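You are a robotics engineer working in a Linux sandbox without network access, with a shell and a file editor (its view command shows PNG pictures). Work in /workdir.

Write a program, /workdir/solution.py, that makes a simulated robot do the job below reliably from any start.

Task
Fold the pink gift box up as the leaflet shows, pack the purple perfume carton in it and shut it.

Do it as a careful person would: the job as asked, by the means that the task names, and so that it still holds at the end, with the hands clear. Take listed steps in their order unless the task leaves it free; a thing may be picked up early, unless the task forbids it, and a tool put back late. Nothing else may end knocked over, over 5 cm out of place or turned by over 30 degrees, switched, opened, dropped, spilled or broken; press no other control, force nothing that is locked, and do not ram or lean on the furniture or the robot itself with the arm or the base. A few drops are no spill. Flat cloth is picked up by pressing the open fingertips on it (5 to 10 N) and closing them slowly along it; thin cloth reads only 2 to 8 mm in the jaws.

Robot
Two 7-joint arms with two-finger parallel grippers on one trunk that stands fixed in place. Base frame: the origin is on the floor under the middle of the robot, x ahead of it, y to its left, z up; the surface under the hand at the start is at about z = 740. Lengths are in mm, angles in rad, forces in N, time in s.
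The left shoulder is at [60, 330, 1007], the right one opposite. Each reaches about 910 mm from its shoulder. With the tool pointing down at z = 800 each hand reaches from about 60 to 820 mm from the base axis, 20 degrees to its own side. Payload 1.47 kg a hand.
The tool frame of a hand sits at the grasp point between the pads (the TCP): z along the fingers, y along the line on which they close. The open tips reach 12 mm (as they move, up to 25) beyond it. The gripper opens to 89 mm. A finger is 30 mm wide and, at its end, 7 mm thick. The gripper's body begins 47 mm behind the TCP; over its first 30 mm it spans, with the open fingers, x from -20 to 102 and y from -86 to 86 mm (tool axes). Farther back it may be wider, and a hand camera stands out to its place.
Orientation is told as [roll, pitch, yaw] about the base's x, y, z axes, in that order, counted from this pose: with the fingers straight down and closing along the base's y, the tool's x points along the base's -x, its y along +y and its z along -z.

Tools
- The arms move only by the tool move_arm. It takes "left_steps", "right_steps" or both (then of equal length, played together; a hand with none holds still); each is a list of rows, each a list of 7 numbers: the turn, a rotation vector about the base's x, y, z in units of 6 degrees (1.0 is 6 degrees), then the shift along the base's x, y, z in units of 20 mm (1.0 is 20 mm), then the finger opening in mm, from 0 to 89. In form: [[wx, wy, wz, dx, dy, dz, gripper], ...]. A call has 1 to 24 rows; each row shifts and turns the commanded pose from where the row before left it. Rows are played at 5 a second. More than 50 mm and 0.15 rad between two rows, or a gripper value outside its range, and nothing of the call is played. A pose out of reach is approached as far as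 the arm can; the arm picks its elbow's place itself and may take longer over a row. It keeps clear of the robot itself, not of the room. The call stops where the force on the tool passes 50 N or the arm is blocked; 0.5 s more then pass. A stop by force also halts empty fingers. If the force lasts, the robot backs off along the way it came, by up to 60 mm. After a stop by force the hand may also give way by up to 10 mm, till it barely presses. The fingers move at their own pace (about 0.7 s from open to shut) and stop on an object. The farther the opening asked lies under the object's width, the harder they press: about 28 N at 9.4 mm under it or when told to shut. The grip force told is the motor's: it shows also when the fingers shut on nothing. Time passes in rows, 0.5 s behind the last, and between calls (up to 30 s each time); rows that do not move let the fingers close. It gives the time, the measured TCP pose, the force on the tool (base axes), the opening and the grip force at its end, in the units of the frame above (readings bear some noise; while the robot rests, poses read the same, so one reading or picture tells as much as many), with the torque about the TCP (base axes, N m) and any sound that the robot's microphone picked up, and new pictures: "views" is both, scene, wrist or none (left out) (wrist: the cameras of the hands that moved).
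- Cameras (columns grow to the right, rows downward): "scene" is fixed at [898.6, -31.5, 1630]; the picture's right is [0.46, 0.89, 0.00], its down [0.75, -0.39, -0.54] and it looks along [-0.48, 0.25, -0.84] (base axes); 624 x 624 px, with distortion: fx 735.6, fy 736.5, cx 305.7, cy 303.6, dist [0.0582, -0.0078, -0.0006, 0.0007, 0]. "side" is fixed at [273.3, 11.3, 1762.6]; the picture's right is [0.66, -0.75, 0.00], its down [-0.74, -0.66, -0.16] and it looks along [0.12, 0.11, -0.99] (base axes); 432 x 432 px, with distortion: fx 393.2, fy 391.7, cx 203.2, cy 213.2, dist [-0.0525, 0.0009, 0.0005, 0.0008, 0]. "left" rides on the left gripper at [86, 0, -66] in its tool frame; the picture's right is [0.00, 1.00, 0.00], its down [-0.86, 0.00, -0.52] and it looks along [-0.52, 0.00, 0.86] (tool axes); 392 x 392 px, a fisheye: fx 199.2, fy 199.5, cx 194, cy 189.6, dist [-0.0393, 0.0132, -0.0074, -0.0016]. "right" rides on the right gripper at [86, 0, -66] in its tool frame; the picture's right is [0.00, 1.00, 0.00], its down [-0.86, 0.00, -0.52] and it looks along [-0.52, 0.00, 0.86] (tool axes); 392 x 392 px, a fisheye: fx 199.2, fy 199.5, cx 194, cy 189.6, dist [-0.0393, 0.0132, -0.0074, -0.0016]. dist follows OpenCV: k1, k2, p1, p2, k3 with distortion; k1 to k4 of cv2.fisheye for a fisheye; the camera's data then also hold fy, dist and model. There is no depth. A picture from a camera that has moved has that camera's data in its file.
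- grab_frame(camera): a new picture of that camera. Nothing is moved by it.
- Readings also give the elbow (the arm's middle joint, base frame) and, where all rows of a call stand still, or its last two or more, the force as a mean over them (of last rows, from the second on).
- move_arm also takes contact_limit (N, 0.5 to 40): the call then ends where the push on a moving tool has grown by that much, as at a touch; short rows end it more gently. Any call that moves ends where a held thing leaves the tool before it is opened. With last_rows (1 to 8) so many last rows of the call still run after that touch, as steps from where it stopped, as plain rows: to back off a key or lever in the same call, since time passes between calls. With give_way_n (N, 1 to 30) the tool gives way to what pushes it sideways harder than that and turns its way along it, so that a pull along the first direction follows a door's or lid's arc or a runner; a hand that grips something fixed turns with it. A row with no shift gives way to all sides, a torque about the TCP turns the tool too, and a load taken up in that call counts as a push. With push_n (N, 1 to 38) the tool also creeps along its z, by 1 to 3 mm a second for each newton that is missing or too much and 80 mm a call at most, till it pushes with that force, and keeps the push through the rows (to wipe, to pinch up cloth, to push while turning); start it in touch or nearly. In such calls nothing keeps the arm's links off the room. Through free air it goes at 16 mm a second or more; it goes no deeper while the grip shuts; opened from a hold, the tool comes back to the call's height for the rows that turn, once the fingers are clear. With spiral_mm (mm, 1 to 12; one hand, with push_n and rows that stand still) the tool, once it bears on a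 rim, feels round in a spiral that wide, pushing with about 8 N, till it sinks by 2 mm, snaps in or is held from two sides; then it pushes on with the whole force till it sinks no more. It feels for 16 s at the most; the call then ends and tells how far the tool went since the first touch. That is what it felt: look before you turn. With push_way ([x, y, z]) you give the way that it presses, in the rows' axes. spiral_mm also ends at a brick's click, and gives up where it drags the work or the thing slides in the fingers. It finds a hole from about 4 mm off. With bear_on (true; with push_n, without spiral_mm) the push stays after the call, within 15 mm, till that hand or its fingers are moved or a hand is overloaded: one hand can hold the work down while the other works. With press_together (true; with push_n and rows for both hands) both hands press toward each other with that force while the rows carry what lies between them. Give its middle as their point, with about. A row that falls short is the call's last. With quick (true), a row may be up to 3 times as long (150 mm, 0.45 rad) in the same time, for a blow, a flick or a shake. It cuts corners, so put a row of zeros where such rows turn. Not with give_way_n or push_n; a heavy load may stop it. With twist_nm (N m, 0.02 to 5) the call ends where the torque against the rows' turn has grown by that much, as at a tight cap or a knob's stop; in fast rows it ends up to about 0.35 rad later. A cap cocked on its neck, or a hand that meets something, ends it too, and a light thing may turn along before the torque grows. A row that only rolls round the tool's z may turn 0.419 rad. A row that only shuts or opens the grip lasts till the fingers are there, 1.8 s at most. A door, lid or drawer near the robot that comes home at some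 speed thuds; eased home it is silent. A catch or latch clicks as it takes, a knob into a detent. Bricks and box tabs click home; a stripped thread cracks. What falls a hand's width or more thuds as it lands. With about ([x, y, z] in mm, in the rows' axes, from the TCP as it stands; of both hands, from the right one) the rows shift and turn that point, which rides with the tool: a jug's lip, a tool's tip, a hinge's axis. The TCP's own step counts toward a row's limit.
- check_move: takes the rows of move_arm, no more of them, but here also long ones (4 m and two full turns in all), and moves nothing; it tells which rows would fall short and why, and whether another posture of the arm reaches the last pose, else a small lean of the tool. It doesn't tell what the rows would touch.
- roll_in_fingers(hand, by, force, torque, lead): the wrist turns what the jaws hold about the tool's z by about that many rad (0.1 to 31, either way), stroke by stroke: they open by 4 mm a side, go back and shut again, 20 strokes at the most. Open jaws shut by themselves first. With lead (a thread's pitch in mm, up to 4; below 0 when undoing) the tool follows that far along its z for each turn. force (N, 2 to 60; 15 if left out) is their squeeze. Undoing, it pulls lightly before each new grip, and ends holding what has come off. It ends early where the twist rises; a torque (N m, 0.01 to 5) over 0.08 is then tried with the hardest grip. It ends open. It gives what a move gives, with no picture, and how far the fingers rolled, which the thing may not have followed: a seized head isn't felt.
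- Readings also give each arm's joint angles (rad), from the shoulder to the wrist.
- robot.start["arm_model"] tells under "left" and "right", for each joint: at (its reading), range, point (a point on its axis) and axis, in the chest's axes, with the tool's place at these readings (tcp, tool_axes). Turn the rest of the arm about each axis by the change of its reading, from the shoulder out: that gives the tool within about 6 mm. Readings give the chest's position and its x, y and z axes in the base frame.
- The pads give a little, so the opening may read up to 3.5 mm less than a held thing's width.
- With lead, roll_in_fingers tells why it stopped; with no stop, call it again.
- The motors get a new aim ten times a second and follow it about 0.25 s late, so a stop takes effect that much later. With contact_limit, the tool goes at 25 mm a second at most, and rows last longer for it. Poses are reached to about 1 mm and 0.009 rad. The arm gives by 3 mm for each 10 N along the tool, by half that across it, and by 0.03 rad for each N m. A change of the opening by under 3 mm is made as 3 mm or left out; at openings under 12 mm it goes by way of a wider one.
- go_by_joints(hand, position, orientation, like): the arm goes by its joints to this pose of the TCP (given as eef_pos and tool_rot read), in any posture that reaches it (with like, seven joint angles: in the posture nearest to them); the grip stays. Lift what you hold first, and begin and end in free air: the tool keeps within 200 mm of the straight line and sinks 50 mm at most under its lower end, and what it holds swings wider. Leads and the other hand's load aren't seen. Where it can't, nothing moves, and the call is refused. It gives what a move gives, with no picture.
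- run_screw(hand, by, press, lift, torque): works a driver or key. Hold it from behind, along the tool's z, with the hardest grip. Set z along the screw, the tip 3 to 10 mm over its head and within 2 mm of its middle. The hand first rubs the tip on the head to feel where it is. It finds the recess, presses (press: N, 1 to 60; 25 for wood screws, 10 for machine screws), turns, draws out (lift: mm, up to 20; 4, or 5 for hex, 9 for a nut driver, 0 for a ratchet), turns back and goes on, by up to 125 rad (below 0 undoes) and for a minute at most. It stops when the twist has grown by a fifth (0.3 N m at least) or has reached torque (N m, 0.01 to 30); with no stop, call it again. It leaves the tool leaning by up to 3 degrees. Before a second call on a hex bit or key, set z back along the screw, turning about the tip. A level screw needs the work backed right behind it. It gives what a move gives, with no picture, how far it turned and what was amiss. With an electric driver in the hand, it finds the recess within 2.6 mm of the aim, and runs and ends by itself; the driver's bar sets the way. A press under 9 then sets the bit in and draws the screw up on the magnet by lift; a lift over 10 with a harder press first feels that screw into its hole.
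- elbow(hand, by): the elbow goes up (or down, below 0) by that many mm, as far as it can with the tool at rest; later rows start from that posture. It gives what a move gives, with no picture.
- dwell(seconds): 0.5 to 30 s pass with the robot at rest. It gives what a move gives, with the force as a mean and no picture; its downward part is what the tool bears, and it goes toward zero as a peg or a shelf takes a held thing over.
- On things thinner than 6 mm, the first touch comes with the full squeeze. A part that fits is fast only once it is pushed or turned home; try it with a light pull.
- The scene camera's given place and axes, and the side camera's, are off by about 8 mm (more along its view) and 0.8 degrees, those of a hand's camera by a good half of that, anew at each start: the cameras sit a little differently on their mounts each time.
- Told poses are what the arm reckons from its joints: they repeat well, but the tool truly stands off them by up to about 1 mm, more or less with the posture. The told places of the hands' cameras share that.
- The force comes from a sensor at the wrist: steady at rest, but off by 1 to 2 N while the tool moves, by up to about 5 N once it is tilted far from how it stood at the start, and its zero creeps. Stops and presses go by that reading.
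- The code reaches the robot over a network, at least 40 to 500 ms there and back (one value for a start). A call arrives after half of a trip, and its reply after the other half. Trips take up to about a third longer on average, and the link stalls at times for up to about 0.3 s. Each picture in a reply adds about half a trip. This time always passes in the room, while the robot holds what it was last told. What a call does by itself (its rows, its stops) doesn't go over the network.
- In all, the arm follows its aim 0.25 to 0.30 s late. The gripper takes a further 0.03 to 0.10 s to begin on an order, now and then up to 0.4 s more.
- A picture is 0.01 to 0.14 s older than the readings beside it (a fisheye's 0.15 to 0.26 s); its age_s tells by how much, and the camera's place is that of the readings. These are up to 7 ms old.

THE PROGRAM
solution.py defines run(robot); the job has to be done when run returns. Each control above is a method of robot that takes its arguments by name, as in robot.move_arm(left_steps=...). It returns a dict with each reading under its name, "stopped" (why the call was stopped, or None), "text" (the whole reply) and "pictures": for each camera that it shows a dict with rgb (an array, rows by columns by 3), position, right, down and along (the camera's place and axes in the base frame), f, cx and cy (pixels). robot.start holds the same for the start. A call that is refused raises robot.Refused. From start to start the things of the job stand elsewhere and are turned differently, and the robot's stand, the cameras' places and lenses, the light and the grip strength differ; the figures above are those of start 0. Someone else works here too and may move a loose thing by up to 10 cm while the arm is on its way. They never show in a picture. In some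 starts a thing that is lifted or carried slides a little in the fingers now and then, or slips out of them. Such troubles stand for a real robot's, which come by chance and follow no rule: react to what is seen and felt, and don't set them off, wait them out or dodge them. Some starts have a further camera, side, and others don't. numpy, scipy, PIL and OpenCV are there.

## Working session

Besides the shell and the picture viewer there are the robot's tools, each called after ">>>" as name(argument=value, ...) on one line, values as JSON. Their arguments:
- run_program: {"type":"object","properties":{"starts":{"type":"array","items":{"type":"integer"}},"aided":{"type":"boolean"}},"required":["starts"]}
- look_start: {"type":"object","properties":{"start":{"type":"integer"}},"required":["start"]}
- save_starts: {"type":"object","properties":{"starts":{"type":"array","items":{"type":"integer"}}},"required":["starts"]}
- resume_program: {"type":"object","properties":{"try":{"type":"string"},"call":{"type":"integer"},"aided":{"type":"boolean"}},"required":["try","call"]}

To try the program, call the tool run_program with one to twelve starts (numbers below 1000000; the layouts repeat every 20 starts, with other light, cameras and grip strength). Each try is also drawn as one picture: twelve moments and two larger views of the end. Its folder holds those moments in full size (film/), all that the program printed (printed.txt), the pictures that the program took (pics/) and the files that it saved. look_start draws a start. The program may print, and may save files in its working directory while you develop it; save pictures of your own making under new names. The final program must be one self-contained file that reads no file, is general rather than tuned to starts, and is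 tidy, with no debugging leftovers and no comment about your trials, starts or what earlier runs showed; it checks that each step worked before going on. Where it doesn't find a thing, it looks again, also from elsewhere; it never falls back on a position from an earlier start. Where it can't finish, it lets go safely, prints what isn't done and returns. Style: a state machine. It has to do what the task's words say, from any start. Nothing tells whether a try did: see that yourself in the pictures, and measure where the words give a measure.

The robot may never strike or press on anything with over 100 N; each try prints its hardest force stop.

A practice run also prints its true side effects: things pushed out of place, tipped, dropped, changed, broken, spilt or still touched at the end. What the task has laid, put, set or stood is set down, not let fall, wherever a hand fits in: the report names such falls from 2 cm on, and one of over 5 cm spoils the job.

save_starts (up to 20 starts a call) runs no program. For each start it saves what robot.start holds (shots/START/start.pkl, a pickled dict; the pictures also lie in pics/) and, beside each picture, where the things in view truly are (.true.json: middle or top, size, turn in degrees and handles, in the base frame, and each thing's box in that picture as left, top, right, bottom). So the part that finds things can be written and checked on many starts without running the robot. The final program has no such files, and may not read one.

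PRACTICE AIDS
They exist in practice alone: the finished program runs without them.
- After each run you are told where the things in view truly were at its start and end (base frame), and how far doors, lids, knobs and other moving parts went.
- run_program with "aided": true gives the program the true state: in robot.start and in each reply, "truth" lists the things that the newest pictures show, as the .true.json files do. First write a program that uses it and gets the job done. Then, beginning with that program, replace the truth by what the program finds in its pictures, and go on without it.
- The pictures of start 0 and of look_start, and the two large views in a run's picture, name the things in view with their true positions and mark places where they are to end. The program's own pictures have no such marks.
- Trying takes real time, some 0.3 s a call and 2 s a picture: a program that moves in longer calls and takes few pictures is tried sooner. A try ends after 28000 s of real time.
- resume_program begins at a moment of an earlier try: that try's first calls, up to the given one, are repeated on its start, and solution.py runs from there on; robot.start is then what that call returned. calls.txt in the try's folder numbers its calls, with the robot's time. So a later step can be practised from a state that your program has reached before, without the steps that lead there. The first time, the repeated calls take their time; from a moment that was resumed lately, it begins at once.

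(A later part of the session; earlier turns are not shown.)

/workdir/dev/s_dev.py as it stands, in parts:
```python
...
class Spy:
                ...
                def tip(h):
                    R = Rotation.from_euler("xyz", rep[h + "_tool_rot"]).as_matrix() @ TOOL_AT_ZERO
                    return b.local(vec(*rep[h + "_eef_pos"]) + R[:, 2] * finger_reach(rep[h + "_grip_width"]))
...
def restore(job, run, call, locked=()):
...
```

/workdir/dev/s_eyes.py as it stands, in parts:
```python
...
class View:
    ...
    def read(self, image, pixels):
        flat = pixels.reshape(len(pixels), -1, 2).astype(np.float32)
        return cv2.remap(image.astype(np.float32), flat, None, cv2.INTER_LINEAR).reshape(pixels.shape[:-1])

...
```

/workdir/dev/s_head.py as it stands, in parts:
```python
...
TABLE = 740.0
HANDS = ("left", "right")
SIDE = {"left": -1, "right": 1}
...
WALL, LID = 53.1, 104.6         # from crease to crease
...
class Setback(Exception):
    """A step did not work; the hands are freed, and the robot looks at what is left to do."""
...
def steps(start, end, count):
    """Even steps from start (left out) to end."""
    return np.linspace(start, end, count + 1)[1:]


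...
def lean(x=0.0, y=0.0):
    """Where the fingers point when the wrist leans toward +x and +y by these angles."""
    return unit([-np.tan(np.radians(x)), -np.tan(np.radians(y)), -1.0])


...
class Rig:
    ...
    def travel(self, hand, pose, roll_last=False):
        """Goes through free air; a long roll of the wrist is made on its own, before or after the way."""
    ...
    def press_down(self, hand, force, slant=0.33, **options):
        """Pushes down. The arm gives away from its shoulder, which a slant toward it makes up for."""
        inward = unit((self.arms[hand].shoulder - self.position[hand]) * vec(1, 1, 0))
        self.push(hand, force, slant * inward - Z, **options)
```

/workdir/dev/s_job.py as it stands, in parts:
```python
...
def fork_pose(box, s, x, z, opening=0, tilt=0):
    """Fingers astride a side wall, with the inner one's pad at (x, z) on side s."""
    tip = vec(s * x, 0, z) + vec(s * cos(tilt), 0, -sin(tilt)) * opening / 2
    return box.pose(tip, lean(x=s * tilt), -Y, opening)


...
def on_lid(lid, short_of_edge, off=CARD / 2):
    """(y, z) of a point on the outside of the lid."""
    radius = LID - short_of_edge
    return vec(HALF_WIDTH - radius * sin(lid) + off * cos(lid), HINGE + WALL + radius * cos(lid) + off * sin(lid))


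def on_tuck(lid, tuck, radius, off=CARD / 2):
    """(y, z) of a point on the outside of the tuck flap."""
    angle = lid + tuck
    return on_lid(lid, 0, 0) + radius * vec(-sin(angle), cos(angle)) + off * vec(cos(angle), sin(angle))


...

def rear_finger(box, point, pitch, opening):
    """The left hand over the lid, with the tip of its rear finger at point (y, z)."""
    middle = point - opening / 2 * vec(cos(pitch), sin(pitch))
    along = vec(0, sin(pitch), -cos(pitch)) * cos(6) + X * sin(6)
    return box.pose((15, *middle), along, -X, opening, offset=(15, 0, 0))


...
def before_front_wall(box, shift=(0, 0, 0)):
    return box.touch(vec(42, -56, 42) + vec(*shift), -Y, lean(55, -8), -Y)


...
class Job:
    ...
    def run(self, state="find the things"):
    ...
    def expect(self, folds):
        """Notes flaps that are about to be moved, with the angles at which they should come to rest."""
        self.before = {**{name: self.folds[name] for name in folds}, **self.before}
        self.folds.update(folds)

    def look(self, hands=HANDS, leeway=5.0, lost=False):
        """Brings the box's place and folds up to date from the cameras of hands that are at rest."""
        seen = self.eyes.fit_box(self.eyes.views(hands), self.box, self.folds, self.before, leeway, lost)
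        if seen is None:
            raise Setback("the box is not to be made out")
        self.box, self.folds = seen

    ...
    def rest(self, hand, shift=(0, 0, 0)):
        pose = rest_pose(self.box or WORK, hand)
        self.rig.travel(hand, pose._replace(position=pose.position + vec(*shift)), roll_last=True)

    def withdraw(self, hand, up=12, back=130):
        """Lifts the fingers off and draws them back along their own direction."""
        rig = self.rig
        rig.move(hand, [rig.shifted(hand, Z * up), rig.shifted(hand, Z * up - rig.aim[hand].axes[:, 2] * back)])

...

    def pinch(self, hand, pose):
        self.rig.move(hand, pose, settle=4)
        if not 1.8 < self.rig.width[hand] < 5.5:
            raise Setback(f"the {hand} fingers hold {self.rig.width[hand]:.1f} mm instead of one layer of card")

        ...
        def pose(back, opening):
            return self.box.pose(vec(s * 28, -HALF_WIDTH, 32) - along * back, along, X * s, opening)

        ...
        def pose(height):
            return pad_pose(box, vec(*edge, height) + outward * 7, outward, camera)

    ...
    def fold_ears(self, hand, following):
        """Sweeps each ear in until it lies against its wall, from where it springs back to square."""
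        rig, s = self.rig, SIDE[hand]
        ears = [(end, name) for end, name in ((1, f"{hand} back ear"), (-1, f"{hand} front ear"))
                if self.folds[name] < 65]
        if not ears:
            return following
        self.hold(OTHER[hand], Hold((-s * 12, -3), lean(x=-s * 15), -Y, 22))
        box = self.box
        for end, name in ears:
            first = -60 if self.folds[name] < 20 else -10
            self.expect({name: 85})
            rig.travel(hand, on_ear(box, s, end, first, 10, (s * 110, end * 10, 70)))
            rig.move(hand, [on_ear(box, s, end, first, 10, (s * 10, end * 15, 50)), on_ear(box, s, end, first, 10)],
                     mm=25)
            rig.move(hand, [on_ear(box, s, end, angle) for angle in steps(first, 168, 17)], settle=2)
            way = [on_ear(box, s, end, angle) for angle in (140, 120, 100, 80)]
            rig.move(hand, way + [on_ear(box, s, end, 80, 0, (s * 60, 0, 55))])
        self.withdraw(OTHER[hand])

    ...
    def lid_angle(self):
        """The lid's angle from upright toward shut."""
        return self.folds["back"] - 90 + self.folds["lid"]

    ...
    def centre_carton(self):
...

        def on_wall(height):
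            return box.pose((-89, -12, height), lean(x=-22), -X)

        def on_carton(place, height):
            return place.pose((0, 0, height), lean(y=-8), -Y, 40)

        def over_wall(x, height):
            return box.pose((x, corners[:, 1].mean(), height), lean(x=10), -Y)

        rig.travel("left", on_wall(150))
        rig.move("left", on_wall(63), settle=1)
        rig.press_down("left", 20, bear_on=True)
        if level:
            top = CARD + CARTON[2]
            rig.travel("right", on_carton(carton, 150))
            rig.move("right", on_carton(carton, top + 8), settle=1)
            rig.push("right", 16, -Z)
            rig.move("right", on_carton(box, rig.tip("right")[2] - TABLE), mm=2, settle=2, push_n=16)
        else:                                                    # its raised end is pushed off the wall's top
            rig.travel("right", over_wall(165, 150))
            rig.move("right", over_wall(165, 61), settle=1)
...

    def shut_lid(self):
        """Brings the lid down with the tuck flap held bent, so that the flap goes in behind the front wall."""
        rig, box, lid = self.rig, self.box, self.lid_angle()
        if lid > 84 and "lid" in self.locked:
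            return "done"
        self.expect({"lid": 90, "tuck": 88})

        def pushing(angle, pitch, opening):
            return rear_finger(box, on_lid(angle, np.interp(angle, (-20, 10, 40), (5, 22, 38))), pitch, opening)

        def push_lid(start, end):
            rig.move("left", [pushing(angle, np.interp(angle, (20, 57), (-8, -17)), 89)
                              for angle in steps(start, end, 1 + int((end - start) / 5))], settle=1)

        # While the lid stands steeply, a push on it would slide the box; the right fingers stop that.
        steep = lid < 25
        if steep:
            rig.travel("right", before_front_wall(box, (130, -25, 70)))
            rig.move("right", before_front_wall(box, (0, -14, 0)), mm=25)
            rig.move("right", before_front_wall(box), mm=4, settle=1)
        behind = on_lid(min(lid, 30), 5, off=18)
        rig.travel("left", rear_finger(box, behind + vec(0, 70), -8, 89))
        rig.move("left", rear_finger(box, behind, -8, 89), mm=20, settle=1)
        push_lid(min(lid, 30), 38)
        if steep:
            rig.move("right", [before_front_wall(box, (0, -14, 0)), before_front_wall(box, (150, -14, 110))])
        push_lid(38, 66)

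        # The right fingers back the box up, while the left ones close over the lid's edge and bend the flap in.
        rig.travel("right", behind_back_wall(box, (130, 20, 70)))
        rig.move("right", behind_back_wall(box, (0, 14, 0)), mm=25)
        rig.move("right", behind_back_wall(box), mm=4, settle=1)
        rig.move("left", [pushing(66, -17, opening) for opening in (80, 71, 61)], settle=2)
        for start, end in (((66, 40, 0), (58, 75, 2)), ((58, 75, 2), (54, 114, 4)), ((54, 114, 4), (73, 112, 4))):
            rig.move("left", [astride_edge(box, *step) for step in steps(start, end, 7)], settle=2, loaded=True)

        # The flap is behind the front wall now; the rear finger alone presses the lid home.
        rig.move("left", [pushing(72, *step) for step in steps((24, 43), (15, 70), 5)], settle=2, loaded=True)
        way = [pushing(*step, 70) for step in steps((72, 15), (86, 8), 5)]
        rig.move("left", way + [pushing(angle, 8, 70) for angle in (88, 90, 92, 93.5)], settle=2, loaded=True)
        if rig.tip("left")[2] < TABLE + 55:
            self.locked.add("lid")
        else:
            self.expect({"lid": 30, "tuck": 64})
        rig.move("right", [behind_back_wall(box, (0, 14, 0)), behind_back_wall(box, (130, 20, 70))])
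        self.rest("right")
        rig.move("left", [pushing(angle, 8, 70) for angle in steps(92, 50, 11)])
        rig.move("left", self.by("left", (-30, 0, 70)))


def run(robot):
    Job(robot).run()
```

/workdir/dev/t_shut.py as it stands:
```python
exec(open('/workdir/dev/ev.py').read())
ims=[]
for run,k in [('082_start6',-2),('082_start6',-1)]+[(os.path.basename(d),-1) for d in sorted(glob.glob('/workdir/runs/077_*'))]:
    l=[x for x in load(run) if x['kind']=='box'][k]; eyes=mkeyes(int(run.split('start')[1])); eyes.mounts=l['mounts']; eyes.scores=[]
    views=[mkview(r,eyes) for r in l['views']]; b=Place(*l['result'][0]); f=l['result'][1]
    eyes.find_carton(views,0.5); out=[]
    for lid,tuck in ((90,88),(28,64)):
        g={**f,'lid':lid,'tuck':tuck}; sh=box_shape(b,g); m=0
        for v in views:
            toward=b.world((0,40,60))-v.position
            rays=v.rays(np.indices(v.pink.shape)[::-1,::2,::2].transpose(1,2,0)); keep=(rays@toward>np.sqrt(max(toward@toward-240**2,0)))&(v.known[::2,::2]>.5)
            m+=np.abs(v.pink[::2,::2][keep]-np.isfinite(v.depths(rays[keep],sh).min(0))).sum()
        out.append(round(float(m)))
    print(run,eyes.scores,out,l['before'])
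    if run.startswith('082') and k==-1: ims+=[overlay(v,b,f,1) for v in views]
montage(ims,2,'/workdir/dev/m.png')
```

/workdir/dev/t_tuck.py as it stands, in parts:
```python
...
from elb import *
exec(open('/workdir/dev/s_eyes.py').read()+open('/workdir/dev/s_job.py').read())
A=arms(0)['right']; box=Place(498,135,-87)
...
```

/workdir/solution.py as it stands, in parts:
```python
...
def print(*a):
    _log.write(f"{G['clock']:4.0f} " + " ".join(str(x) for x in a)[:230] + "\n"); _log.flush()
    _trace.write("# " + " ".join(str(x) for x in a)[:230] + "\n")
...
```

View /workdir/dev/m.png

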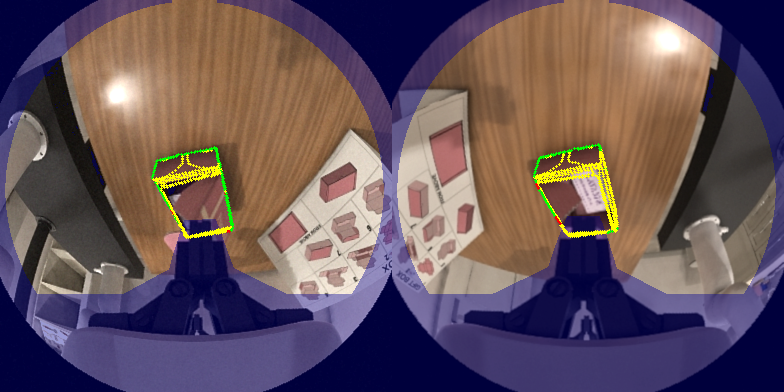

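```bash
cd /workdir && python3 - <<'E'
p='dev/s_job.py'; s=open(p).read()
def rep(a,b):
    global s
    assert s.count(a)==1,(a,s.count(a)); s=s.replace(a,b)
rep('''        rig, box, lid = self.rig, self.box, self.lid_angle()
        if lid > 84 and "lid" in self.locked:
            return "done"
        self.expect({"lid": 90, "tuck": 88})
''','''        shut = {"lid": 90, "tuck": 88}
        if self.lid_angle() > 10:                # from farther out, the fingers cannot hide a lid that has come up again
            for hand in HANDS:
                self.rest(hand, -Y * SIDE[hand] * 90)
            self.expect(shut)
            self.look()
        rig, box, lid = self.rig, self.box, self.lid_angle()
        if lid > 84:
            return "done"
        self.expect(shut)
''')
rep('''        if rig.tip("left")[2] < TABLE + 55:
            self.locked.add("lid")
        else:
            self.expect({"lid": 30, "tuck": 64})
''','')
open(p,'w').write(s)
E
cat > dev/x_open.py <<'E'
def RESUME(job):
    global astride_edge
    restore(job,"077_start6",483,HANDS); real=astride_edge; n=[0]
    def fake(box,lid,tuck,further):
        n[0]+=1
        return real(box,lid,min(tuck,50) if n[0]<=21 else tuck,further) if n[0]>21 else real(box,66,40,0)._replace(opening=89.)
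    astride_edge=fake; mv=job.rig.move
    def move(hand,way,**k):
        if n[0]==21 and isinstance(way,list) and len(way)==5 and k.get("loaded"): return
        return mv(hand,way,**k)
    job.rig.move=move
    job.run("pack the carton")
E
dev/build s_eyes.py "$(cat dev/x_open.py)"
```

```text
(no output)
```

>>> resume_program(try="077_start6", call=483, aided=true)

```text
start 6: the program ran to its end; ended at 1067 s after 71 calls; force stops 0; side effects: none; picture: runs/088_start6/film.png
truly, at the start (base frame, mm): pink gift box middle [421.0, 216.0, 741.0], turned -59.0 degrees; purple perfume carton middle [470.0, -132.0, 758.0], turned 45.0 degrees; pink gift box inside top [424.0, 218.0, 743.0], turned -59.0 degrees; pink gift box left lid wing middle [505.0, 386.0, 741.0], turned to 0.0 degrees (shut 90.0, open 0.0); pink gift box left back ear middle [429.0, 354.0, 741.0], turned to 0.0 degrees (shut 90.0, open 0.0); pink gift box lid middle [557.0, 299.0, 741.0], turned to -0.0 degrees (shut 90.0, open 0.0); pink gift box tuck flap middle [621.0, 339.0, 741.0], turned to 0.0 degrees (shut 90.0, open 0.0); pink gift box right inner wall middle [514.0, 63.0, 741.0], turned to 0.0 degrees (shut 90.0, open 0.0); pink gift box back wall middle [489.0, 258.0, 741.0], turned to -0.0 degrees (shut 90.0, open 0.0); pink gift box left wall top middle [342.0, 344.0, 741.0], turned to 0.0 degrees (shut 90.0, open 0.0); pink gift box right wall top middle [499.0, 88.0, 741.0], turned to 0.0 degrees (shut 90.0, open 0.0); pink gift box left outer wall middle [358.0, 319.0, 741.0], turned to -0.0 degrees (shut 90.0, open 0.0); pink gift box left inner wall middle [327.0, 369.0, 741.0], turned to 0.0 degrees (shut 90.0, open 0.0); gift box leaflet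 middle [756.0, 103.0, 873.0], turned -107.0 degrees; pink gift box right outer wall middle [483.0, 114.0, 741.0], turned to -0.0 degrees (shut 90.0, open 0.0); pink gift box right front ear middle [412.0, 78.0, 741.0], turned to -0.0 degrees (shut 90.0, open 0.0)
truly, at the end (base frame, mm): pink gift box middle [463.0, 132.0, 741.0], turned -87.0 degrees; purple perfume carton middle [458.0, 135.0, 761.0], turned 95.0 degrees; pink gift box inside top [467.0, 132.0, 743.0], turned -87.0 degrees; pink gift box left lid wing middle [457.0, 213.0, 811.0], turned to 92.8 degrees (shut 90.0, open 0.0); pink gift box right lid wing middle [466.0, 51.0, 811.0], turned to 91.6 degrees (shut 90.0, open 0.0); pink gift box left wall top middle [458.0, 222.0, 794.0], turned to 92.8 degrees (shut 90.0, open 0.0); pink gift box right wall top middle [467.0, 42.0, 794.0], turned to 93.0 degrees (shut 90.0, open 0.0); pink gift box left outer wall middle [458.0, 226.0, 768.0], turned to 89.5 degrees (shut 90.0, open 0.0); pink gift box right outer wall middle [468.0, 39.0, 768.0], turned to 89.5 degrees (shut 90.0, open 0.0); pink gift box right inner wall middle [467.0, 46.0, 768.0], turned to 86.2 degrees (shut 90.0, open 0.0); pink gift box tuck flap middle [409.0, 129.0, 853.0], turned to 45.5 degrees (shut 90.0, open 0.0); pink gift box lid middle [474.0, 133.0, 826.0], turned to 52.5 degrees (shut 90.0, open 0.0); pink gift box front wall middle [409.0, 129.0, 768.0], turned to 90.3 degrees (shut 90.0, open 0.0); pink gift box back wall middle [516.0, 135.0, 768.0], turned to 90.9 degrees (shut 90.0, open 0.0)
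truly, parts that move: pink gift box left lid wing turns from 90 (shut) to 0 (open) degrees: 0 at the start, 0 to 92.9 on the way, 92.8 at the end; pink gift box left back ear turns from 90 (shut) to 0 (open) degrees: 0 at the start, 0 to 0 on the way, 0 at the end; pink gift box lid turns from 90 (shut) to 0 (open) degrees: -0 at the start, -28.5 to 86.2 on the way, 52.5 at the end; pink gift box tuck flap turns from 90 (shut) to 0 (open) degrees: 0 at the start, 0 to 49.9 on the way, 45.5 at the end; pink gift box right inner wall turns from 90 (shut) to 0 (open) degrees: 0 at the start, 0 to 86.2 on the way, 86.2 at the end; pink gift box back wall turns from 90 (shut) to 0 (open) degrees: -0 at the start, -0 to 91.5 on the way, 90.9 at the end; pink gift box left wall top turns from 90 (shut) to 0 (open) degrees: 0 at the start, 0 to 92.8 on the way, 92.8 at the end; pink gift box right wall top turns from 90 (shut) to 0 (open) degrees: 0 at the start, 0 to 93 on the way, 93 at the end
```

```bash
cd /workdir && d=$(ls -d runs/* | tail -1); echo $d; cat $d/log.txt | cut -c1-160 | tail -n +6 | head -30
```

```text
runs/088_start6
 996    look2 c30 (465,133,-85) d[-0.  1.] 349/379 err[-0.7  0.2]0.0   
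 999    carton (459,136,-84)(459,132,-85) [0.89, 0.81] (458.0, 134.0, 761.0, 95.0, 0)
 999 == centre the carton c33 real 101
1001    carton (459,136,-84)(459,132,-85) [0.9, 0.81] (458.0, 134.0, 761.0, 95.0, 0)
1003    carton (459,136,-84)(459,132,-85) [0.9, 0.81] (458.0, 134.0, 761.0, 95.0, 0)
1003 == shut the lid c39 real 110
1061    look2 c66 (462,133,-87) d[-0. -3.] 290/312 err[-1.  -0.5]-0.0 lid=55 tuck=40  
1067    look2 c71 (463,133,-87) d[-0.  0.] 304/331 err[-1.4 -0.3]0.0 lid=90 tuck=88 BAD tuck=88/46 lid=90/52 
1067 Done: the box is folded up, packed and shut.
```

```bash
cd /workdir && sed -i "s/^for run,k in .*/for run,k in [('088_start6',-2),('088_start6',-1)]:/; s/(28,64)/(52,46)/; s/if run.startswith('082') and k==-1: /if 1: /" dev/t_shut.py && python3 dev/t_shut.py
```

```text
088_start6 [0.23, 0.22] [1658, 1570] {'lid': np.float64(-28.701524477318237), 'tuck': np.float64(45.786166252835415)}
088_start6 [0.23, 0.2] [882, 881] {'lid': np.float64(55.276438069148085), 'tuck': np.float64(39.72558912818856)}
```

View /workdir/dev/m.png

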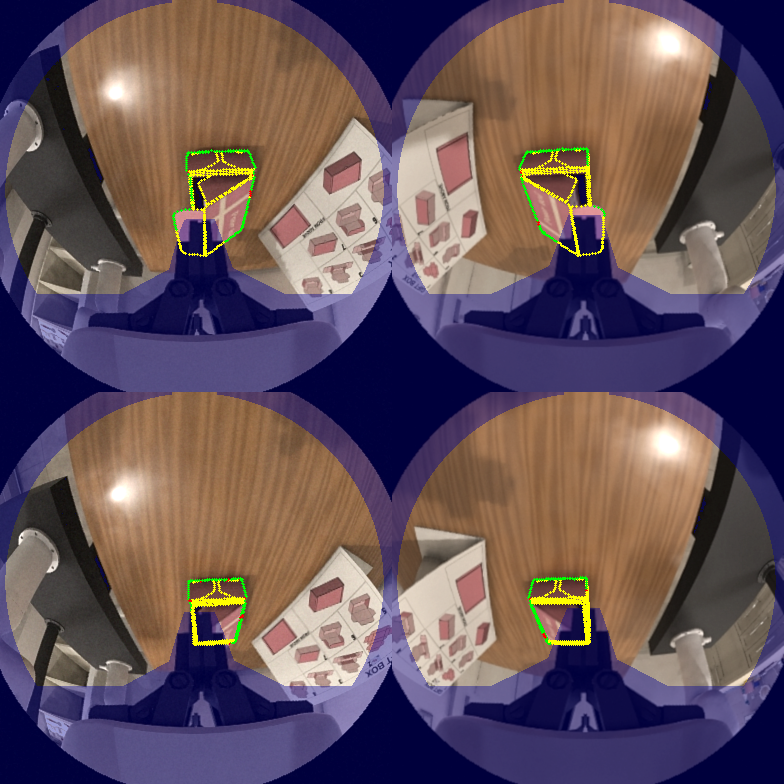

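```bash
cd /workdir && python3 - <<'E'
p='dev/s_job.py'; s=open(p).read()
def rep(a,b):
    global s
    assert s.count(a)==1,(a,s.count(a)); s=s.replace(a,b)
rep("# from farther out, the fingers cannot hide a lid that has come up again","# from closer in, the fingers cannot hide a lid that has come up again")
rep("-Y * SIDE[hand] * 90","Y * SIDE[hand] * 90")
open(p,'w').write(s)
E
dev/build s_eyes.py "$(cat dev/x_open.py)"
```

```text
(no output)
```

>>> resume_program(try="077_start6", call=483, aided=true)

```text
start 6: the program ran to its end; ended at 1283 s after 181 calls; force stops 0; side effects: none; picture: runs/089_start6/film.png
truly, at the start (base frame, mm): pink gift box middle [421.0, 216.0, 741.0], turned -59.0 degrees; purple perfume carton middle [470.0, -132.0, 758.0], turned 45.0 degrees; pink gift box inside top [424.0, 218.0, 743.0], turned -59.0 degrees; pink gift box left lid wing middle [505.0, 386.0, 741.0], turned to 0.0 degrees (shut 90.0, open 0.0); pink gift box left back ear middle [429.0, 354.0, 741.0], turned to 0.0 degrees (shut 90.0, open 0.0); pink gift box lid middle [557.0, 299.0, 741.0], turned to -0.0 degrees (shut 90.0, open 0.0); pink gift box tuck flap middle [621.0, 339.0, 741.0], turned to 0.0 degrees (shut 90.0, open 0.0); pink gift box right inner wall middle [514.0, 63.0, 741.0], turned to 0.0 degrees (shut 90.0, open 0.0); pink gift box back wall middle [489.0, 258.0, 741.0], turned to -0.0 degrees (shut 90.0, open 0.0); pink gift box left wall top middle [342.0, 344.0, 741.0], turned to 0.0 degrees (shut 90.0, open 0.0); pink gift box right wall top middle [499.0, 88.0, 741.0], turned to 0.0 degrees (shut 90.0, open 0.0); pink gift box left outer wall middle [358.0, 319.0, 741.0], turned to -0.0 degrees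 (shut 90.0, open 0.0); pink gift box left inner wall middle [327.0, 369.0, 741.0], turned to 0.0 degrees (shut 90.0, open 0.0); gift box leaflet middle [756.0, 103.0, 873.0], turned -107.0 degrees; pink gift box right outer wall middle [483.0, 114.0, 741.0], turned to -0.0 degrees (shut 90.0, open 0.0); pink gift box right front ear middle [412.0, 78.0, 741.0], turned to -0.0 degrees (shut 90.0, open 0.0)
truly, at the end (base frame, mm): pink gift box middle [437.0, 136.0, 741.0], turned -80.0 degrees; purple perfume carton middle [433.0, 139.0, 761.0], turned 102.0 degrees; pink gift box inside top [441.0, 137.0, 743.0], turned -80.0 degrees; pink gift box tuck flap middle [383.0, 127.0, 851.0], turned to 45.5 degrees (shut 90.0, open 0.0); pink gift box lid middle [448.0, 138.0, 825.0], turned to 53.6 degrees (shut 90.0, open 0.0); pink gift box left lid wing middle [421.0, 216.0, 810.0], turned to 92.8 degrees (shut 90.0, open 0.0); pink gift box right lid wing middle [450.0, 56.0, 810.0], turned to 91.6 degrees (shut 90.0, open 0.0); pink gift box front wall middle [384.0, 127.0, 768.0], turned to 90.6 degrees (shut 90.0, open 0.0); pink gift box left wall top middle [421.0, 225.0, 794.0], turned to 92.7 degrees (shut 90.0, open 0.0); pink gift box right wall top middle [453.0, 48.0, 794.0], turned to 93.0 degrees (shut 90.0, open 0.0); pink gift box back wall middle [490.0, 146.0, 768.0], turned to 90.9 degrees (shut 90.0, open 0.0); pink gift box right inner wall middle [453.0, 51.0, 768.0], turned to 86.2 degrees (shut 90.0, open 0.0); pink gift box left outer wall middle [421.0, 229.0, 768.0], turned to 89.5 degrees (shut 90.0, open 0.0); pink gift box right outer wall middle [454.0, 44.0, 768.0], turned to 89.5 degrees (shut 90.0, open 0.0); gift box leaflet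 middle [756.0, 103.0, 873.0], turned -107.0 degrees
truly, parts that move: pink gift box left lid wing turns from 90 (shut) to 0 (open) degrees: 0 at the start, 0 to 92.9 on the way, 92.8 at the end; pink gift box left back ear turns from 90 (shut) to 0 (open) degrees: 0 at the start, 0 to 0 on the way, 0 at the end; pink gift box lid turns from 90 (shut) to 0 (open) degrees: -0 at the start, -28.5 to 88.3 on the way, 53.6 at the end; pink gift box tuck flap turns from 90 (shut) to 0 (open) degrees: 0 at the start, 0 to 49.1 on the way, 45.5 at the end; pink gift box right inner wall turns from 90 (shut) to 0 (open) degrees: 0 at the start, 0 to 86.2 on the way, 86.2 at the end; pink gift box back wall turns from 90 (shut) to 0 (open) degrees: -0 at the start, -0 to 91.5 on the way, 90.9 at the end; pink gift box left wall top turns from 90 (shut) to 0 (open) degrees: 0 at the start, 0 to 92.8 on the way, 92.7 at the end; pink gift box right wall top turns from 90 (shut) to 0 (open) degrees: 0 at the start, 0 to 93 on the way, 93 at the end
```

```bash
cd /workdir && d=$(ls -d runs/* | tail -1); echo $d; cat $d/log.txt | cut -c1-160 | tail -n +11 | head -30; r=$(basename $d); sed -i "s/^for run,k in .*/for run,k in [('$r',-3),('$r',-1)]:/" dev/t_shut.py && python3 dev/t_shut.py
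```

```text
runs/089_start6
1004 == shut the lid c41 real 114
1066    look2 c68 (463,133,-87) d[ 0. -3.] 289/308 err[-0.6 -0.2]0.4 lid=55 tuck=39  
1071    look2 c73 (463,133,-86) d[ 0. -0.] 305/324 err[-0.5 -0.3]0.7 tuck=43  
1079    REFUSED go_by_joints it found no way there; nothing moved
1119    look2 c96 (454,131,-88) d[ 1. -9.] 295/312 err[-0.7  0.1]0.3   
1124    look2 c101 (454,131,-88) d[-0.  0.] 323/349 err[-0.8  0.2]0.4 front=88  
1134    REFUSED go_by_joints it found no way there; nothing moved
1175    look2 c124 (444,136,-81) d[ -5. -10.] 296/317 err[-0.7 -0.2]0.0   
1180    look2 c129 (444,136,-81) d[-0.  0.] 325/344 err[-0.7 -0.1]0.2   
1188    REFUSED go_by_joints it found no way there; nothing moved
1231    look2 c153 (441,137,-81) d[-1. -3.] 310/333 err[-0.6  0. ]0.3 tuck=38  
1237    look2 c158 (441,137,-80) d[-0.  0.] 324/356 err[-0.6  0.2]0.7 tuck=42  
1246    REFUSED go_by_joints it found no way there; nothing moved
1283 Not done: shut the lid.
089_start6 [0.24, 0.18] [3085, 2361] {'lid': np.float64(55.60648336695303), 'tuck': np.float64(41.39550669560505)}
089_start6 [0.24, 0.18] [3130, 2370] {'lid': np.float64(57.53925359039387), 'tuck': np.float64(38.22600193618742)}
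```

```bash
cd /workdir && python3 - <<'E'
p='dev/s_job.py'; s=open(p).read()
def rep(a,b):
    global s
    assert s.count(a)==1,(a,s.count(a)); s=s.replace(a,b)
rep('''def rear_finger(box''','''def inside_tuck(box, lid, tuck, x=-62, gap=19):
    """The left fingers, from the side, on the inside of the tuck flap."""
    return box.pose((x, *on_tuck(lid, tuck, 26, -gap)), lean(x=-55), -Y)


def rear_finger(box''')
rep('''    def pinch(self, hand, pose):
''','''    def hold_side(self, hand):
        """Keeps pressing on the top of a side wall."""
        s = SIDE[hand]
        self.rig.travel(hand, fork_pose(self.box, s, 150, 140, tilt=30))
        self.rig.move(hand, fork_pose(self.box, s, 91, 64, tilt=30), settle=1)
        self.rig.press_down(hand, 20, bear_on=True)

    def pinch(self, hand, pose):
''')
rep('''        def on_wall(height):
            return box.pose((-89, -12, height), lean(x=-22), -X)

''','')
rep('''        rig.travel("left", on_wall(150))
        rig.move("left", on_wall(63), settle=1)
        rig.press_down("left", 20, bear_on=True)
''','''        self.hold_side("left")
''')
rep('''    def shut_lid(self):
''','''    def reopen_lid(self):
        """Bends a lid that has not caught back again: the tuck flap only folds against a lid that springs up."""
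        rig, box, lid, tuck = self.rig, self.box, self.lid_angle(), self.folds["tuck"]
        self.hold_side("right")
        self.expect({"lid": -29, "tuck": 46})
        rig.travel("left", inside_tuck(box, lid, tuck, -190, -40))
        rig.move("left", [inside_tuck(box, lid, tuck, x, 34) for x in (-125, -62)], mm=15)
        rig.move("left", [inside_tuck(box, angle, tuck) for angle in steps(lid, -64, 20)], settle=2, loaded=True)
        way = [inside_tuck(box, angle, tuck) for angle in steps(-64, -15, 8)]
        rig.move("left", way + [inside_tuck(box, -15, tuck, -160)])
        self.withdraw("right")

    def shut_lid(self):
''')
rep('''            return "done"
        self.expect(shut)
''','''            return "done"
        if lid > 10:
            return self.reopen_lid()
        self.expect(shut)
''')
rep('''        steep = lid < 25
        if steep:
            rig.travel("right", before_front_wall(box, (130, -25, 70)))
            rig.move("right", before_front_wall(box, (0, -14, 0)), mm=25)
            rig.move("right", before_front_wall(box), mm=4, settle=1)
        behind = on_lid(min(lid, 30), 5, off=18)
''','''        rig.travel("right", before_front_wall(box, (130, -25, 70)))
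        rig.move("right", before_front_wall(box, (0, -14, 0)), mm=25)
        rig.move("right", before_front_wall(box), mm=4, settle=1)
        behind = on_lid(lid, 5, off=18)
''')
rep('''        push_lid(min(lid, 30), 38)
        if steep:
            rig.move("right", [before''','''        push_lid(lid, 38)
        rig.move("right", [before''')
open(p,'w').write(s)
E
dev/build s_eyes.py "$(cat dev/x_open.py)"
```

```text
(no output)
```

>>> resume_program(try="077_start6", call=483, aided=true)

```text
start 6: the program ran to its end; ended at 1251 s after 170 calls; force stops 0; side effects: none; picture: runs/090_start6/film.png
truly, at the start (base frame, mm): pink gift box middle [421.0, 216.0, 741.0], turned -59.0 degrees; purple perfume carton middle [470.0, -132.0, 758.0], turned 45.0 degrees; pink gift box inside top [424.0, 218.0, 743.0], turned -59.0 degrees; pink gift box left lid wing middle [505.0, 386.0, 741.0], turned to 0.0 degrees (shut 90.0, open 0.0); pink gift box left back ear middle [429.0, 354.0, 741.0], turned to 0.0 degrees (shut 90.0, open 0.0); pink gift box lid middle [557.0, 299.0, 741.0], turned to -0.0 degrees (shut 90.0, open 0.0); pink gift box tuck flap middle [621.0, 339.0, 741.0], turned to 0.0 degrees (shut 90.0, open 0.0); pink gift box right inner wall middle [514.0, 63.0, 741.0], turned to 0.0 degrees (shut 90.0, open 0.0); pink gift box back wall middle [489.0, 258.0, 741.0], turned to -0.0 degrees (shut 90.0, open 0.0); pink gift box left wall top middle [342.0, 344.0, 741.0], turned to 0.0 degrees (shut 90.0, open 0.0); pink gift box right wall top middle [499.0, 88.0, 741.0], turned to 0.0 degrees (shut 90.0, open 0.0); pink gift box left outer wall middle [358.0, 319.0, 741.0], turned to -0.0 degrees (shut 90.0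, open 0.0); pink gift box left inner wall middle [327.0, 369.0, 741.0], turned to 0.0 degrees (shut 90.0, open 0.0); gift box leaflet middle [756.0, 103.0, 873.0], turned -107.0 degrees; pink gift box right outer wall middle [483.0, 114.0, 741.0], turned to -0.0 degrees (shut 90.0, open 0.0); pink gift box right front ear middle [412.0, 78.0, 741.0], turned to -0.0 degrees (shut 90.0, open 0.0)
truly, at the end (base frame, mm): pink gift box middle [555.0, 89.0, 741.0], turned -138.0 degrees; purple perfume carton middle [549.0, 88.0, 761.0], turned 39.0 degrees; pink gift box inside top [558.0, 86.0, 743.0], turned -138.0 degrees; pink gift box right lid wing middle [503.0, 26.0, 832.0], turned to 93.9 degrees (shut 90.0, open 0.0); pink gift box right wall top middle [488.0, 29.0, 794.0], turned to 92.9 degrees (shut 90.0, open 0.0); pink gift box left lid wing middle [624.0, 134.0, 832.0], turned to 92.6 degrees (shut 90.0, open 0.0); pink gift box tuck flap middle [544.0, 102.0, 893.0], turned to 45.5 degrees (shut 90.0, open 0.0); pink gift box right outer wall middle [486.0, 26.0, 768.0], turned to 89.5 degrees (shut 90.0, open 0.0); pink gift box right inner wall middle [491.0, 31.0, 768.0], turned to 86.3 degrees (shut 90.0, open 0.0); pink gift box left wall top middle [622.0, 149.0, 794.0], turned to 92.8 degrees (shut 90.0, open 0.0); pink gift box lid middle [575.0, 67.0, 841.0], turned to 29.1 degrees (shut 90.0, open 0.0); pink gift box left outer wall middle [625.0, 151.0, 768.0], turned to 89.5 degrees (shut 90.0, open 0.0); pink gift box left inner wall middle [620.0, 147.0, 768.0], turned to 86.5 degrees (shut 90.0, open 0.0); pink gift box front wall middle [519.0, 129.0, 768.0], turned to 90.1 degrees (shut 90.0, open 0.0); pink gift box back wall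 middle [591.0, 48.0, 768.0], turned to 89.4 degrees (shut 90.0, open 0.0); gift box leaflet middle [760.0, 102.0, 873.0], turned -107.0 degrees
truly, parts that move: pink gift box left lid wing turns from 90 (shut) to 0 (open) degrees: 0 at the start, 0 to 92.9 on the way, 92.6 at the end; pink gift box left back ear turns from 90 (shut) to 0 (open) degrees: 0 at the start, 0 to 0 on the way, 0 at the end; pink gift box lid turns from 90 (shut) to 0 (open) degrees: -0 at the start, -28.5 to 86.1 on the way, 29.1 at the end; pink gift box tuck flap turns from 90 (shut) to 0 (open) degrees: 0 at the start, 0 to 66.4 on the way, 45.5 at the end; pink gift box right inner wall turns from 90 (shut) to 0 (open) degrees: 0 at the start, 0 to 86.3 on the way, 86.3 at the end; pink gift box back wall turns from 90 (shut) to 0 (open) degrees: -0 at the start, -0 to 91.5 on the way, 89.4 at the end; pink gift box left wall top turns from 90 (shut) to 0 (open) degrees: 0 at the start, 0 to 92.8 on the way, 92.8 at the end; pink gift box right wall top turns from 90 (shut) to 0 (open) degrees: 0 at the start, 0 to 93 on the way, 92.9 at the end
```

```bash
cd /workdir && d=$(ls -d runs/* | tail -1); echo $d; cat $d/log.txt | cut -c1-160 | tail -n +11 | head -30; grep -E "reopen|hold_side|press_down" $d/trace.txt | sed -E 's/q\[[^]]*\]//' | cut -c1-150 | head -12
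```

```text
runs/090_start6
1003 == shut the lid c40 real 116
1063    look2 c67 (461,132,-86) d[ 0. -4.] 289/309 err[-1.  -0.6]-0.3 lid=55 tuck=42  
1069    look2 c72 (462,132,-86) d[-0.  0.] 319/340 err[-1.3 -0.2]-0.0 front=87  
1108    look2 c91 (515,125,-117) d[11. 53.] 346/385 err[-0.8 -0.5]0.3 front=92 lid=35  
1114    look2 c96 (515,125,-117) d[-0. -0.] 365/407 err[-0.9 -0.9]0.3 tuck=38  
1160    look2 c114 (553,104,-139) d[ 2. 44.] 401/434 err[-0.7 -0.1]0.7 lid=32 tuck=31 LA=85  
1165    look2 c119 (553,104,-139) d[-0. -1.] 352/391 err[-0.9 -0.8]1.1   
1212    look2 c145 (551,93,-140) d[9. 7.] 397/453 err[-0.1 -1.3]0.5 lid=30 tuck=37  
1218    look2 c150 (551,94,-139) d[-1. -1.] 381/418 err[-0.8 -2.1]0.6 tuck=40  
1251 Not done: shut the lid.
c75 1077.9 reopen_lid/hold_side r [91.5 -0.2 63.5] F[ 0.3  0.2 -0.2] w0.0  | o [-102.4  -39.7  224.6] F[-0.3  0.7 -0.4]
c76 1080.1 press_down/push r [100.3 -11.8  19.3] F[ 0.1  0.4 -0.4] w0.0  | o [-102.4  -39.6  224.6] F[-0.2  0.6 -0.5]
c79 1087.5 shut_lid/reopen_lid l [-61.7 -53.8  79. ] F[-0.2  0.8 -0.2] w0.0  | o [103.4 -15.4   5.2] F[ 0.1  0.7 -0.7]
c80 1092.5 shut_lid/reopen_lid l [-62.1 140.4 132.7] F[-0.3  0.8 -0.4] w0.0  | o [103.4 -15.4   5.3] F[ 0.1  0.3 -0.4]
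c81 1095.6 shut_lid/reopen_lid l [-159.7   52.6  170.8] F[-0.2  0.8 -0.3] w0.0  | o [103.4 -15.2   5.3] F[ 0.3  0.2 -0.5]
c82 1097.5 reopen_lid/withdraw r [168.5 -16.3 129.8] F[ 0.3 -0.  -0.5] w0.0  | o [-159.7   52.7  170.9] F[-0.1  0.6 -0.3]
c99 1124.8 reopen_lid/hold_side r [91.1 -0.3 63.7] F[ 0.2  0.2 -0.7] w0.0  | o [ -44.3 -133.4  224.5] F[-0.4  0.4 -0.3]
c100 1127.0 press_down/push r [105.   -6.5  17.7] F[ 0.   0.  -0.7] w0.0  | o [ -44.2 -133.5  224.5] F[-0.3  0.4 -0.3]
c103 1135.6 shut_lid/reopen_lid l [-63.  -38.6 117.1] F[-0.5  0.2 -0.5] w0.0  | o [109.7  -7.5   3.9] F[ 0.4 -0.  -0.5]
c104 1140.7 shut_lid/reopen_lid l [-61.4 142.  131.8] F[-0.6  0.6 -0.2] w0.0  | o [109.7  -7.5   3.9] F[ 0.3 -0.3 -0.4]
c105 1143.7 shut_lid/reopen_lid l [-159.6   53.1  172.6] F[-0.4  0.2 -0.1] w0.0  | o [109.7  -7.6   4. ] F[ 0.5  0.1 -0.2]
c106 1145.8 reopen_lid/withdraw r [174.   -7.5 128.2] F[ 0.  -0.1 -0.8] w0.0  | o [-159.4   53.1  172.3] F[-0.4  0.2 -0.4]
```

```bash
cd /workdir && python3 - <<'E'
p='dev/s_job.py'; s=open(p).read()
def rep(a,b):
    global s
    assert s.count(a)==1,(a,s.count(a)); s=s.replace(a,b)
rep('''        s = SIDE[hand]
        self.rig.travel(hand, fork_pose(self.box, s, 150, 140, tilt=30))
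        self.rig.move(hand, fork_pose(self.box, s, 91, 64, tilt=30), settle=1)
        self.rig.press_down(hand, 20, bear_on=True)
''','''        rig, s = self.rig, SIDE[hand]
        rig.travel(hand, self.box.pose((s * 140, -12, 150), lean(x=s * 22), X * s))
        rig.move(hand, self.box.pose((s * 100, -12, 61), lean(x=s * 22), X * s), settle=1)
        rig.press_down(hand, 20, bear_on=True)
        if rig.tip(hand)[2] < TABLE + WALL - 8:
            raise Setback("the fingers have slid off the side wall")
''')
open(p,'w').write(s)
E
dev/build s_eyes.py "$(cat dev/x_open.py)"
```

```text
(no output)
```

>>> resume_program(try="077_start6", call=483, aided=true)

```text
start 6: the program ran to its end; ended at 1177 s after 123 calls; force stops 0; side effects: none; picture: runs/091_start6/film.png
truly, at the start (base frame, mm): pink gift box middle [421.0, 216.0, 741.0], turned -59.0 degrees; purple perfume carton middle [470.0, -132.0, 758.0], turned 45.0 degrees; pink gift box inside top [424.0, 218.0, 743.0], turned -59.0 degrees; pink gift box left lid wing middle [505.0, 386.0, 741.0], turned to 0.0 degrees (shut 90.0, open 0.0); pink gift box left back ear middle [429.0, 354.0, 741.0], turned to 0.0 degrees (shut 90.0, open 0.0); pink gift box lid middle [557.0, 299.0, 741.0], turned to -0.0 degrees (shut 90.0, open 0.0); pink gift box tuck flap middle [621.0, 339.0, 741.0], turned to 0.0 degrees (shut 90.0, open 0.0); pink gift box right inner wall middle [514.0, 63.0, 741.0], turned to 0.0 degrees (shut 90.0, open 0.0); pink gift box back wall middle [489.0, 258.0, 741.0], turned to -0.0 degrees (shut 90.0, open 0.0); pink gift box left wall top middle [342.0, 344.0, 741.0], turned to 0.0 degrees (shut 90.0, open 0.0); pink gift box right wall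 top middle [499.0, 88.0, 741.0], turned to 0.0 degrees (shut 90.0, open 0.0); pink gift box left outer wall middle [358.0, 319.0, 741.0], turned to -0.0 degrees (shut 90.0, open 0.0); pink gift box left inner wall middle [327.0, 369.0, 741.0], turned to 0.0 degrees (shut 90.0, open 0.0); gift box leaflet middle [756.0, 103.0, 873.0], turned -107.0 degrees; pink gift box right outer wall middle [483.0, 114.0, 741.0], turned to -0.0 degrees (shut 90.0, open 0.0); pink gift box right front ear middle [412.0, 78.0, 741.0], turned to -0.0 degrees (shut 90.0, open 0.0)
truly, at the end (base frame, mm): pink gift box middle [459.0, 134.0, 741.0], turned -88.0 degrees; purple perfume carton middle [453.0, 136.0, 761.0], turned 94.0 degrees; pink gift box inside top [463.0, 134.0, 743.0], turned -88.0 degrees; pink gift box left wall top middle [456.0, 224.0, 794.0], turned to 92.8 degrees (shut 90.0, open 0.0); pink gift box right wall top middle [462.0, 44.0, 794.0], turned to 93.0 degrees (shut 90.0, open 0.0); pink gift box left lid wing middle [457.0, 215.0, 773.0], turned to 92.8 degrees (shut 90.0, open 0.0); pink gift box right lid wing middle [463.0, 52.0, 773.0], turned to 91.6 degrees (shut 90.0, open 0.0); pink gift box left outer wall middle [456.0, 227.0, 768.0], turned to 89.5 degrees (shut 90.0, open 0.0); pink gift box left inner wall middle [457.0, 220.0, 768.0], turned to 86.5 degrees (shut 90.0, open 0.0); pink gift box right outer wall middle [462.0, 40.0, 768.0], turned to 89.5 degrees (shut 90.0, open 0.0); pink gift box right inner wall middle [462.0, 47.0, 768.0], turned to 86.2 degrees (shut 90.0, open 0.0); pink gift box lid middle [460.0, 134.0, 792.0], turned to 91.5 degrees (shut 90.0, open 0.0); pink gift box front wall middle [405.0, 132.0, 768.0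], turned to 89.7 degrees (shut 90.0, open 0.0); pink gift box tuck flap middle [408.0, 132.0, 767.0], turned to 88.0 degrees (shut 90.0, open 0.0); pink gift box back wall middle [513.0, 135.0, 768.0], turned to 90.8 degrees (shut 90.0, open 0.0); gift box leaflet middle [756.0, 103.0, 873.0], turned -107.0 degrees
truly, parts that move: pink gift box left lid wing turns from 90 (shut) to 0 (open) degrees: 0 at the start, 0 to 92.9 on the way, 92.8 at the end; pink gift box left back ear turns from 90 (shut) to 0 (open) degrees: 0 at the start, 0 to 0 on the way, 0 at the end; pink gift box lid turns from 90 (shut) to 0 (open) degrees: -0 at the start, -54.4 to 91.5 on the way, 91.5 at the end; pink gift box tuck flap turns from 90 (shut) to 0 (open) degrees: 0 at the start, 0 to 112.6 on the way, 88 at the end; pink gift box right inner wall turns from 90 (shut) to 0 (open) degrees: 0 at the start, 0 to 86.2 on the way, 86.2 at the end; pink gift box back wall turns from 90 (shut) to 0 (open) degrees: -0 at the start, -0 to 91.5 on the way, 90.8 at the end; pink gift box left wall top turns from 90 (shut) to 0 (open) degrees: 0 at the start, 0 to 92.8 on the way, 92.8 at the end; pink gift box right wall top turns from 90 (shut) to 0 (open) degrees: 0 at the start, 0 to 93 on the way, 93 at the end
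```

```bash
cd /workdir && d=$(ls -d runs/* | tail -1); echo $d; cat $d/log.txt | cut -c1-160 | tail -n +11 | head -30; grep -E "reopen|hold_side|press_down" $d/trace.txt | sed -E 's/q\[[^]]*\]//' | cut -c1-150 | head -7
```

```text
runs/091_start6
1004 == shut the lid c40 real 113
1066    look2 c67 (462,136,-84) d[-4. -3.] 284/306 err[-1.1 -0.6]-0.6 lid=55 tuck=42  
1072    look2 c72 (462,136,-83) d[-0.  0.] 292/316 err[-1.3 -0.5]-0.2   
1106    look2 c89 (462,136,-83) d[-0. -1.] 349/380 err[-1.4 -1.3]0.0 front=93 back=87 lid=-9 tuck=34  
1171    look2 c118 (459,135,-88) d[ 1. -3.] 323/340 err[-0.7  0. ]-0.0 front=90 lid=90 tuck=88  
1176    look2 c123 (459,135,-88) d[0. 0.] 306/360 err[-0.5  0.3]0.3   
1176 Done: the box is folded up, packed and shut.
c74 1076.4 reopen_lid/hold_side r [ 99.8 -12.4  60.2] F[ 0.1 -0.  -0.3] w0.0  | o [-105.5  -35.6  224.5] F[-0.1  0.6 -0.6]
c75 1078.7 press_down/push r [100.3 -14.4  52.4] F[ 0.5 -4.2 22.4] w0.0  | o [-105.3  -36.   224.6] F[-0.3  0.7 -0.5]
c78 1086.0 shut_lid/reopen_lid l [-62.2 -53.7  79. ] F[-0.3  0.9 -0.2] w0.0  | o [100.3 -14.3  52.4] F[ 0.7 -3.5 21.8]
c79 1091.0 shut_lid/reopen_lid l [-62.3 140.  132.6] F[-0.6 -0.8  0. ] w0.0  | o [100.4 -14.3  52.4] F[ 1.3 -3.7 21.9]
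c80 1094.9 shut_lid/reopen_lid l [-160.    53.1  170.5] F[-0.2  1.  -0.2] w0.0  | o [100.4 -14.2  52.4] F[ 1.2 -3.9 22. ]
c81 1096.7 reopen_lid/withdraw r [154.7 -20.5 168.1] F[ 0.3 -0.4 -0.6] w0.0  | o [-160.1   53.5  170.2] F[-0.2  0.7 -0.3]
```

```bash
cd /workdir && cp dev/s_job.py dev/s_job_091.py && cp dev/s_eyes.py dev/s_eyes_091.py && cp dev/s_head.py dev/s_head_091.py; dev/final; wc -l solution.py; (python3 -m pyflakes solution.py || python3 -m flake8 --max-line-length 125 solution.py) 2>&1 | head; awk 'length>120{print NR": "length}' solution.py | tr '\n' ' '; python3 - <<'E'
import ast,re,collections
src=open('/workdir/solution.py').read(); t=ast.parse(src)
names=collections.Counter(re.findall(r'[A-Za-z_]\w*',src))
for n in ast.walk(t):
    if isinstance(n,(ast.FunctionDef,ast.ClassDef)) and names[n.name]<2: print('unused def',n.name)
for n in t.body:
    if isinstance(n,ast.Assign):
        for x in ast.walk(n):
            if isinstance(x,ast.Name) and isinstance(x.ctx,ast.Store) and names[x.id]<2: print('unused const',x.id)
for f in ast.walk(t):
    if isinstance(f,ast.FunctionDef):
        st={x.id for x in ast.walk(f) if isinstance(x,ast.Name) and isinstance(x.ctx,ast.Store)}|{a.arg for a in f.args.args}
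        ld={x.id for x in ast.walk(f) if isinstance(x,ast.Name) and isinstance(x.ctx,ast.Load)}
        u=st-ld-{'_'}
        if u: print('unused in',f.name,u)
E
grep -nE "DEV|open\(|truth|pickle" solution.py; cat dev/dry.py | head -50
```

```text
1718 solution.py
python3.13: No module named pyflakes
python3.13: No module named flake8
470: 123 582: 125 697: 123 743: 121 1485: 122 1487: 121 unused in read {'self'}
unused in place_roughly {'self'}
unused in scan_folds {'self'}
unused in find_carton {'self'}
import re, sys, pickle, json, traceback, os
import numpy as np
os.chdir('/tmp')
src=''.join(open('/workdir/dev/'+f).read() for f in ('s_head.py','s_eyes.py','s_job.py'))
if os.environ.get('WX'): src=re.sub(r'WORK = Place\(\d+','WORK = Place('+os.environ['WX'],src)
exec(src)
L=open('/workdir/dev/leaf.py').read(); exec(L[L.index('LF='):L.index('if __name')])
def truth(i):
    T={}
    for c in ('scene','side','left','right'):
        for t in json.load(open(f'/workdir/shots/{i}/pics/000_{c}.true.json'))['things']: T[t['name']]=t
    return T
class Fake:
    class Refused(Exception): pass
    def __init__(s,i):
        s.start=pickle.load(open(f'/workdir/shots/{i}/start.pkl','rb')); s.rep=dict(s.start); s.rows=0; s.bad={}
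        s.arm={h:Arm(s.start['arm_model'][h],vec(0,0,1007)) for h in HANDS}
        s.p={h:vec(*s.start[h+'_eef_pos']) for h in HANDS}; s.R={h:Rotation.from_euler('xyz',s.start[h+'_tool_rot']).as_matrix()@TOOL_AT_ZERO for h in HANDS}
        s.q={h:vec(*s.start[h+'_joint angles']) for h in HANDS}; s.elb=0; s.lf=LF.get(i); s.near={}
    def go_by_joints(s,hand,position,orientation,like):
        h=hand; s.p[h]=vec(*position); s.R[h]=Rotation.from_euler('xyz',orientation).as_matrix()@TOOL_AT_ZERO; s.q[h]=vec(*like); s.rows+=15
        s.rep={**s.rep,h+'_eef_pos':s.p[h],h+'_tool_rot':orientation,h+'_joint angles':s.q[h],'stopped':None}; return s.rep
    def move_arm(s,left_steps=None,right_steps=None,**kw):
        h='left' if left_steps else 'right'; rows=np.array(left_steps or right_steps); assert 1<=len(rows)<=24
        who=[f.name for f in traceback.extract_stack() if f.name not in('move','send','run','<lambda>','<module>','move_arm','main')]
        k=3 if kw.get('quick') else 1
        for n,r in enumerate(rows):
            assert np.linalg.norm(r[:3])*np.radians(6)<=0.15*k and np.linalg.norm(r[3:6])*20<=50*k and 0<=r[6]<=89,(who,r)
            s.p[h]=s.p[h]+r[3:6]*20; s.R[h]=Rotation.from_rotvec(r[:3]*np.radians(6)).as_matrix()@s.R[h]; s.rows+=1
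            if s.lf:
                P,kk=cloud(s.p[h],s.R[h],r[6]); g=gap(P,s.lf); key=h[0]+':'+'/'.join([w for w in who if w!='g'][:2])
                if g.min()<s.near.get(key,(16,))[0]: s.near[key]=(round(g.min()),int(kk[g.argmin()]))
            if n%3==2 or n==len(rows)-1 or k>1:
                s.q[h],e=s.arm[h].solve(s.p[h],s.R[h],s.q[h],rounds=12,pull=0.1)
                if e>0.02: key=h[0]+':'+'/'.join(who[:3]); s.bad[key]=max(s.bad.get(key,(0,))[0],round(e,2)),tuple(int(v) for v in np.degrees(s.q[h]))
                if h=='right':
                    ey=s.arm[h].forward(s.q[h])[2][3][1]
                    if ey<s.elb: s.elb=ey; s.elbw=who[:2]
        s.rows+=2.5
        w=rows[-1][6]
        if w==48: w=52
        if w==0 and any(x in who for x in('pinch',)): w=3.0
        if w==0 and 'lock_side' in who and s.p[h][2]<TABLE+60: w=9.2
        s.rep={**s.rep,h+'_eef_pos':s.p[h],h+'_tool_rot':Rotation.from_matrix(s.R[h]@TOOL_AT_ZERO).as_euler('xyz'),h+'_grip_width':w,h+'_joint angles':s.q[h],h+'_ft_force':vec(9,0,0) if 'push_n' in kw else vec(0,0,0),'stopped':None,'text':''}
        if 'lock_side' in who: s.rep['text']='heard: click'
        return s.rep
def main(i):
    T=truth(i); b=T['pink gift box']; c=T['purple perfume carton']; r=Fake(i); job=Job(r)
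    class E:
        carton=Place(*c['centre'][:2],c['yaw'])
```

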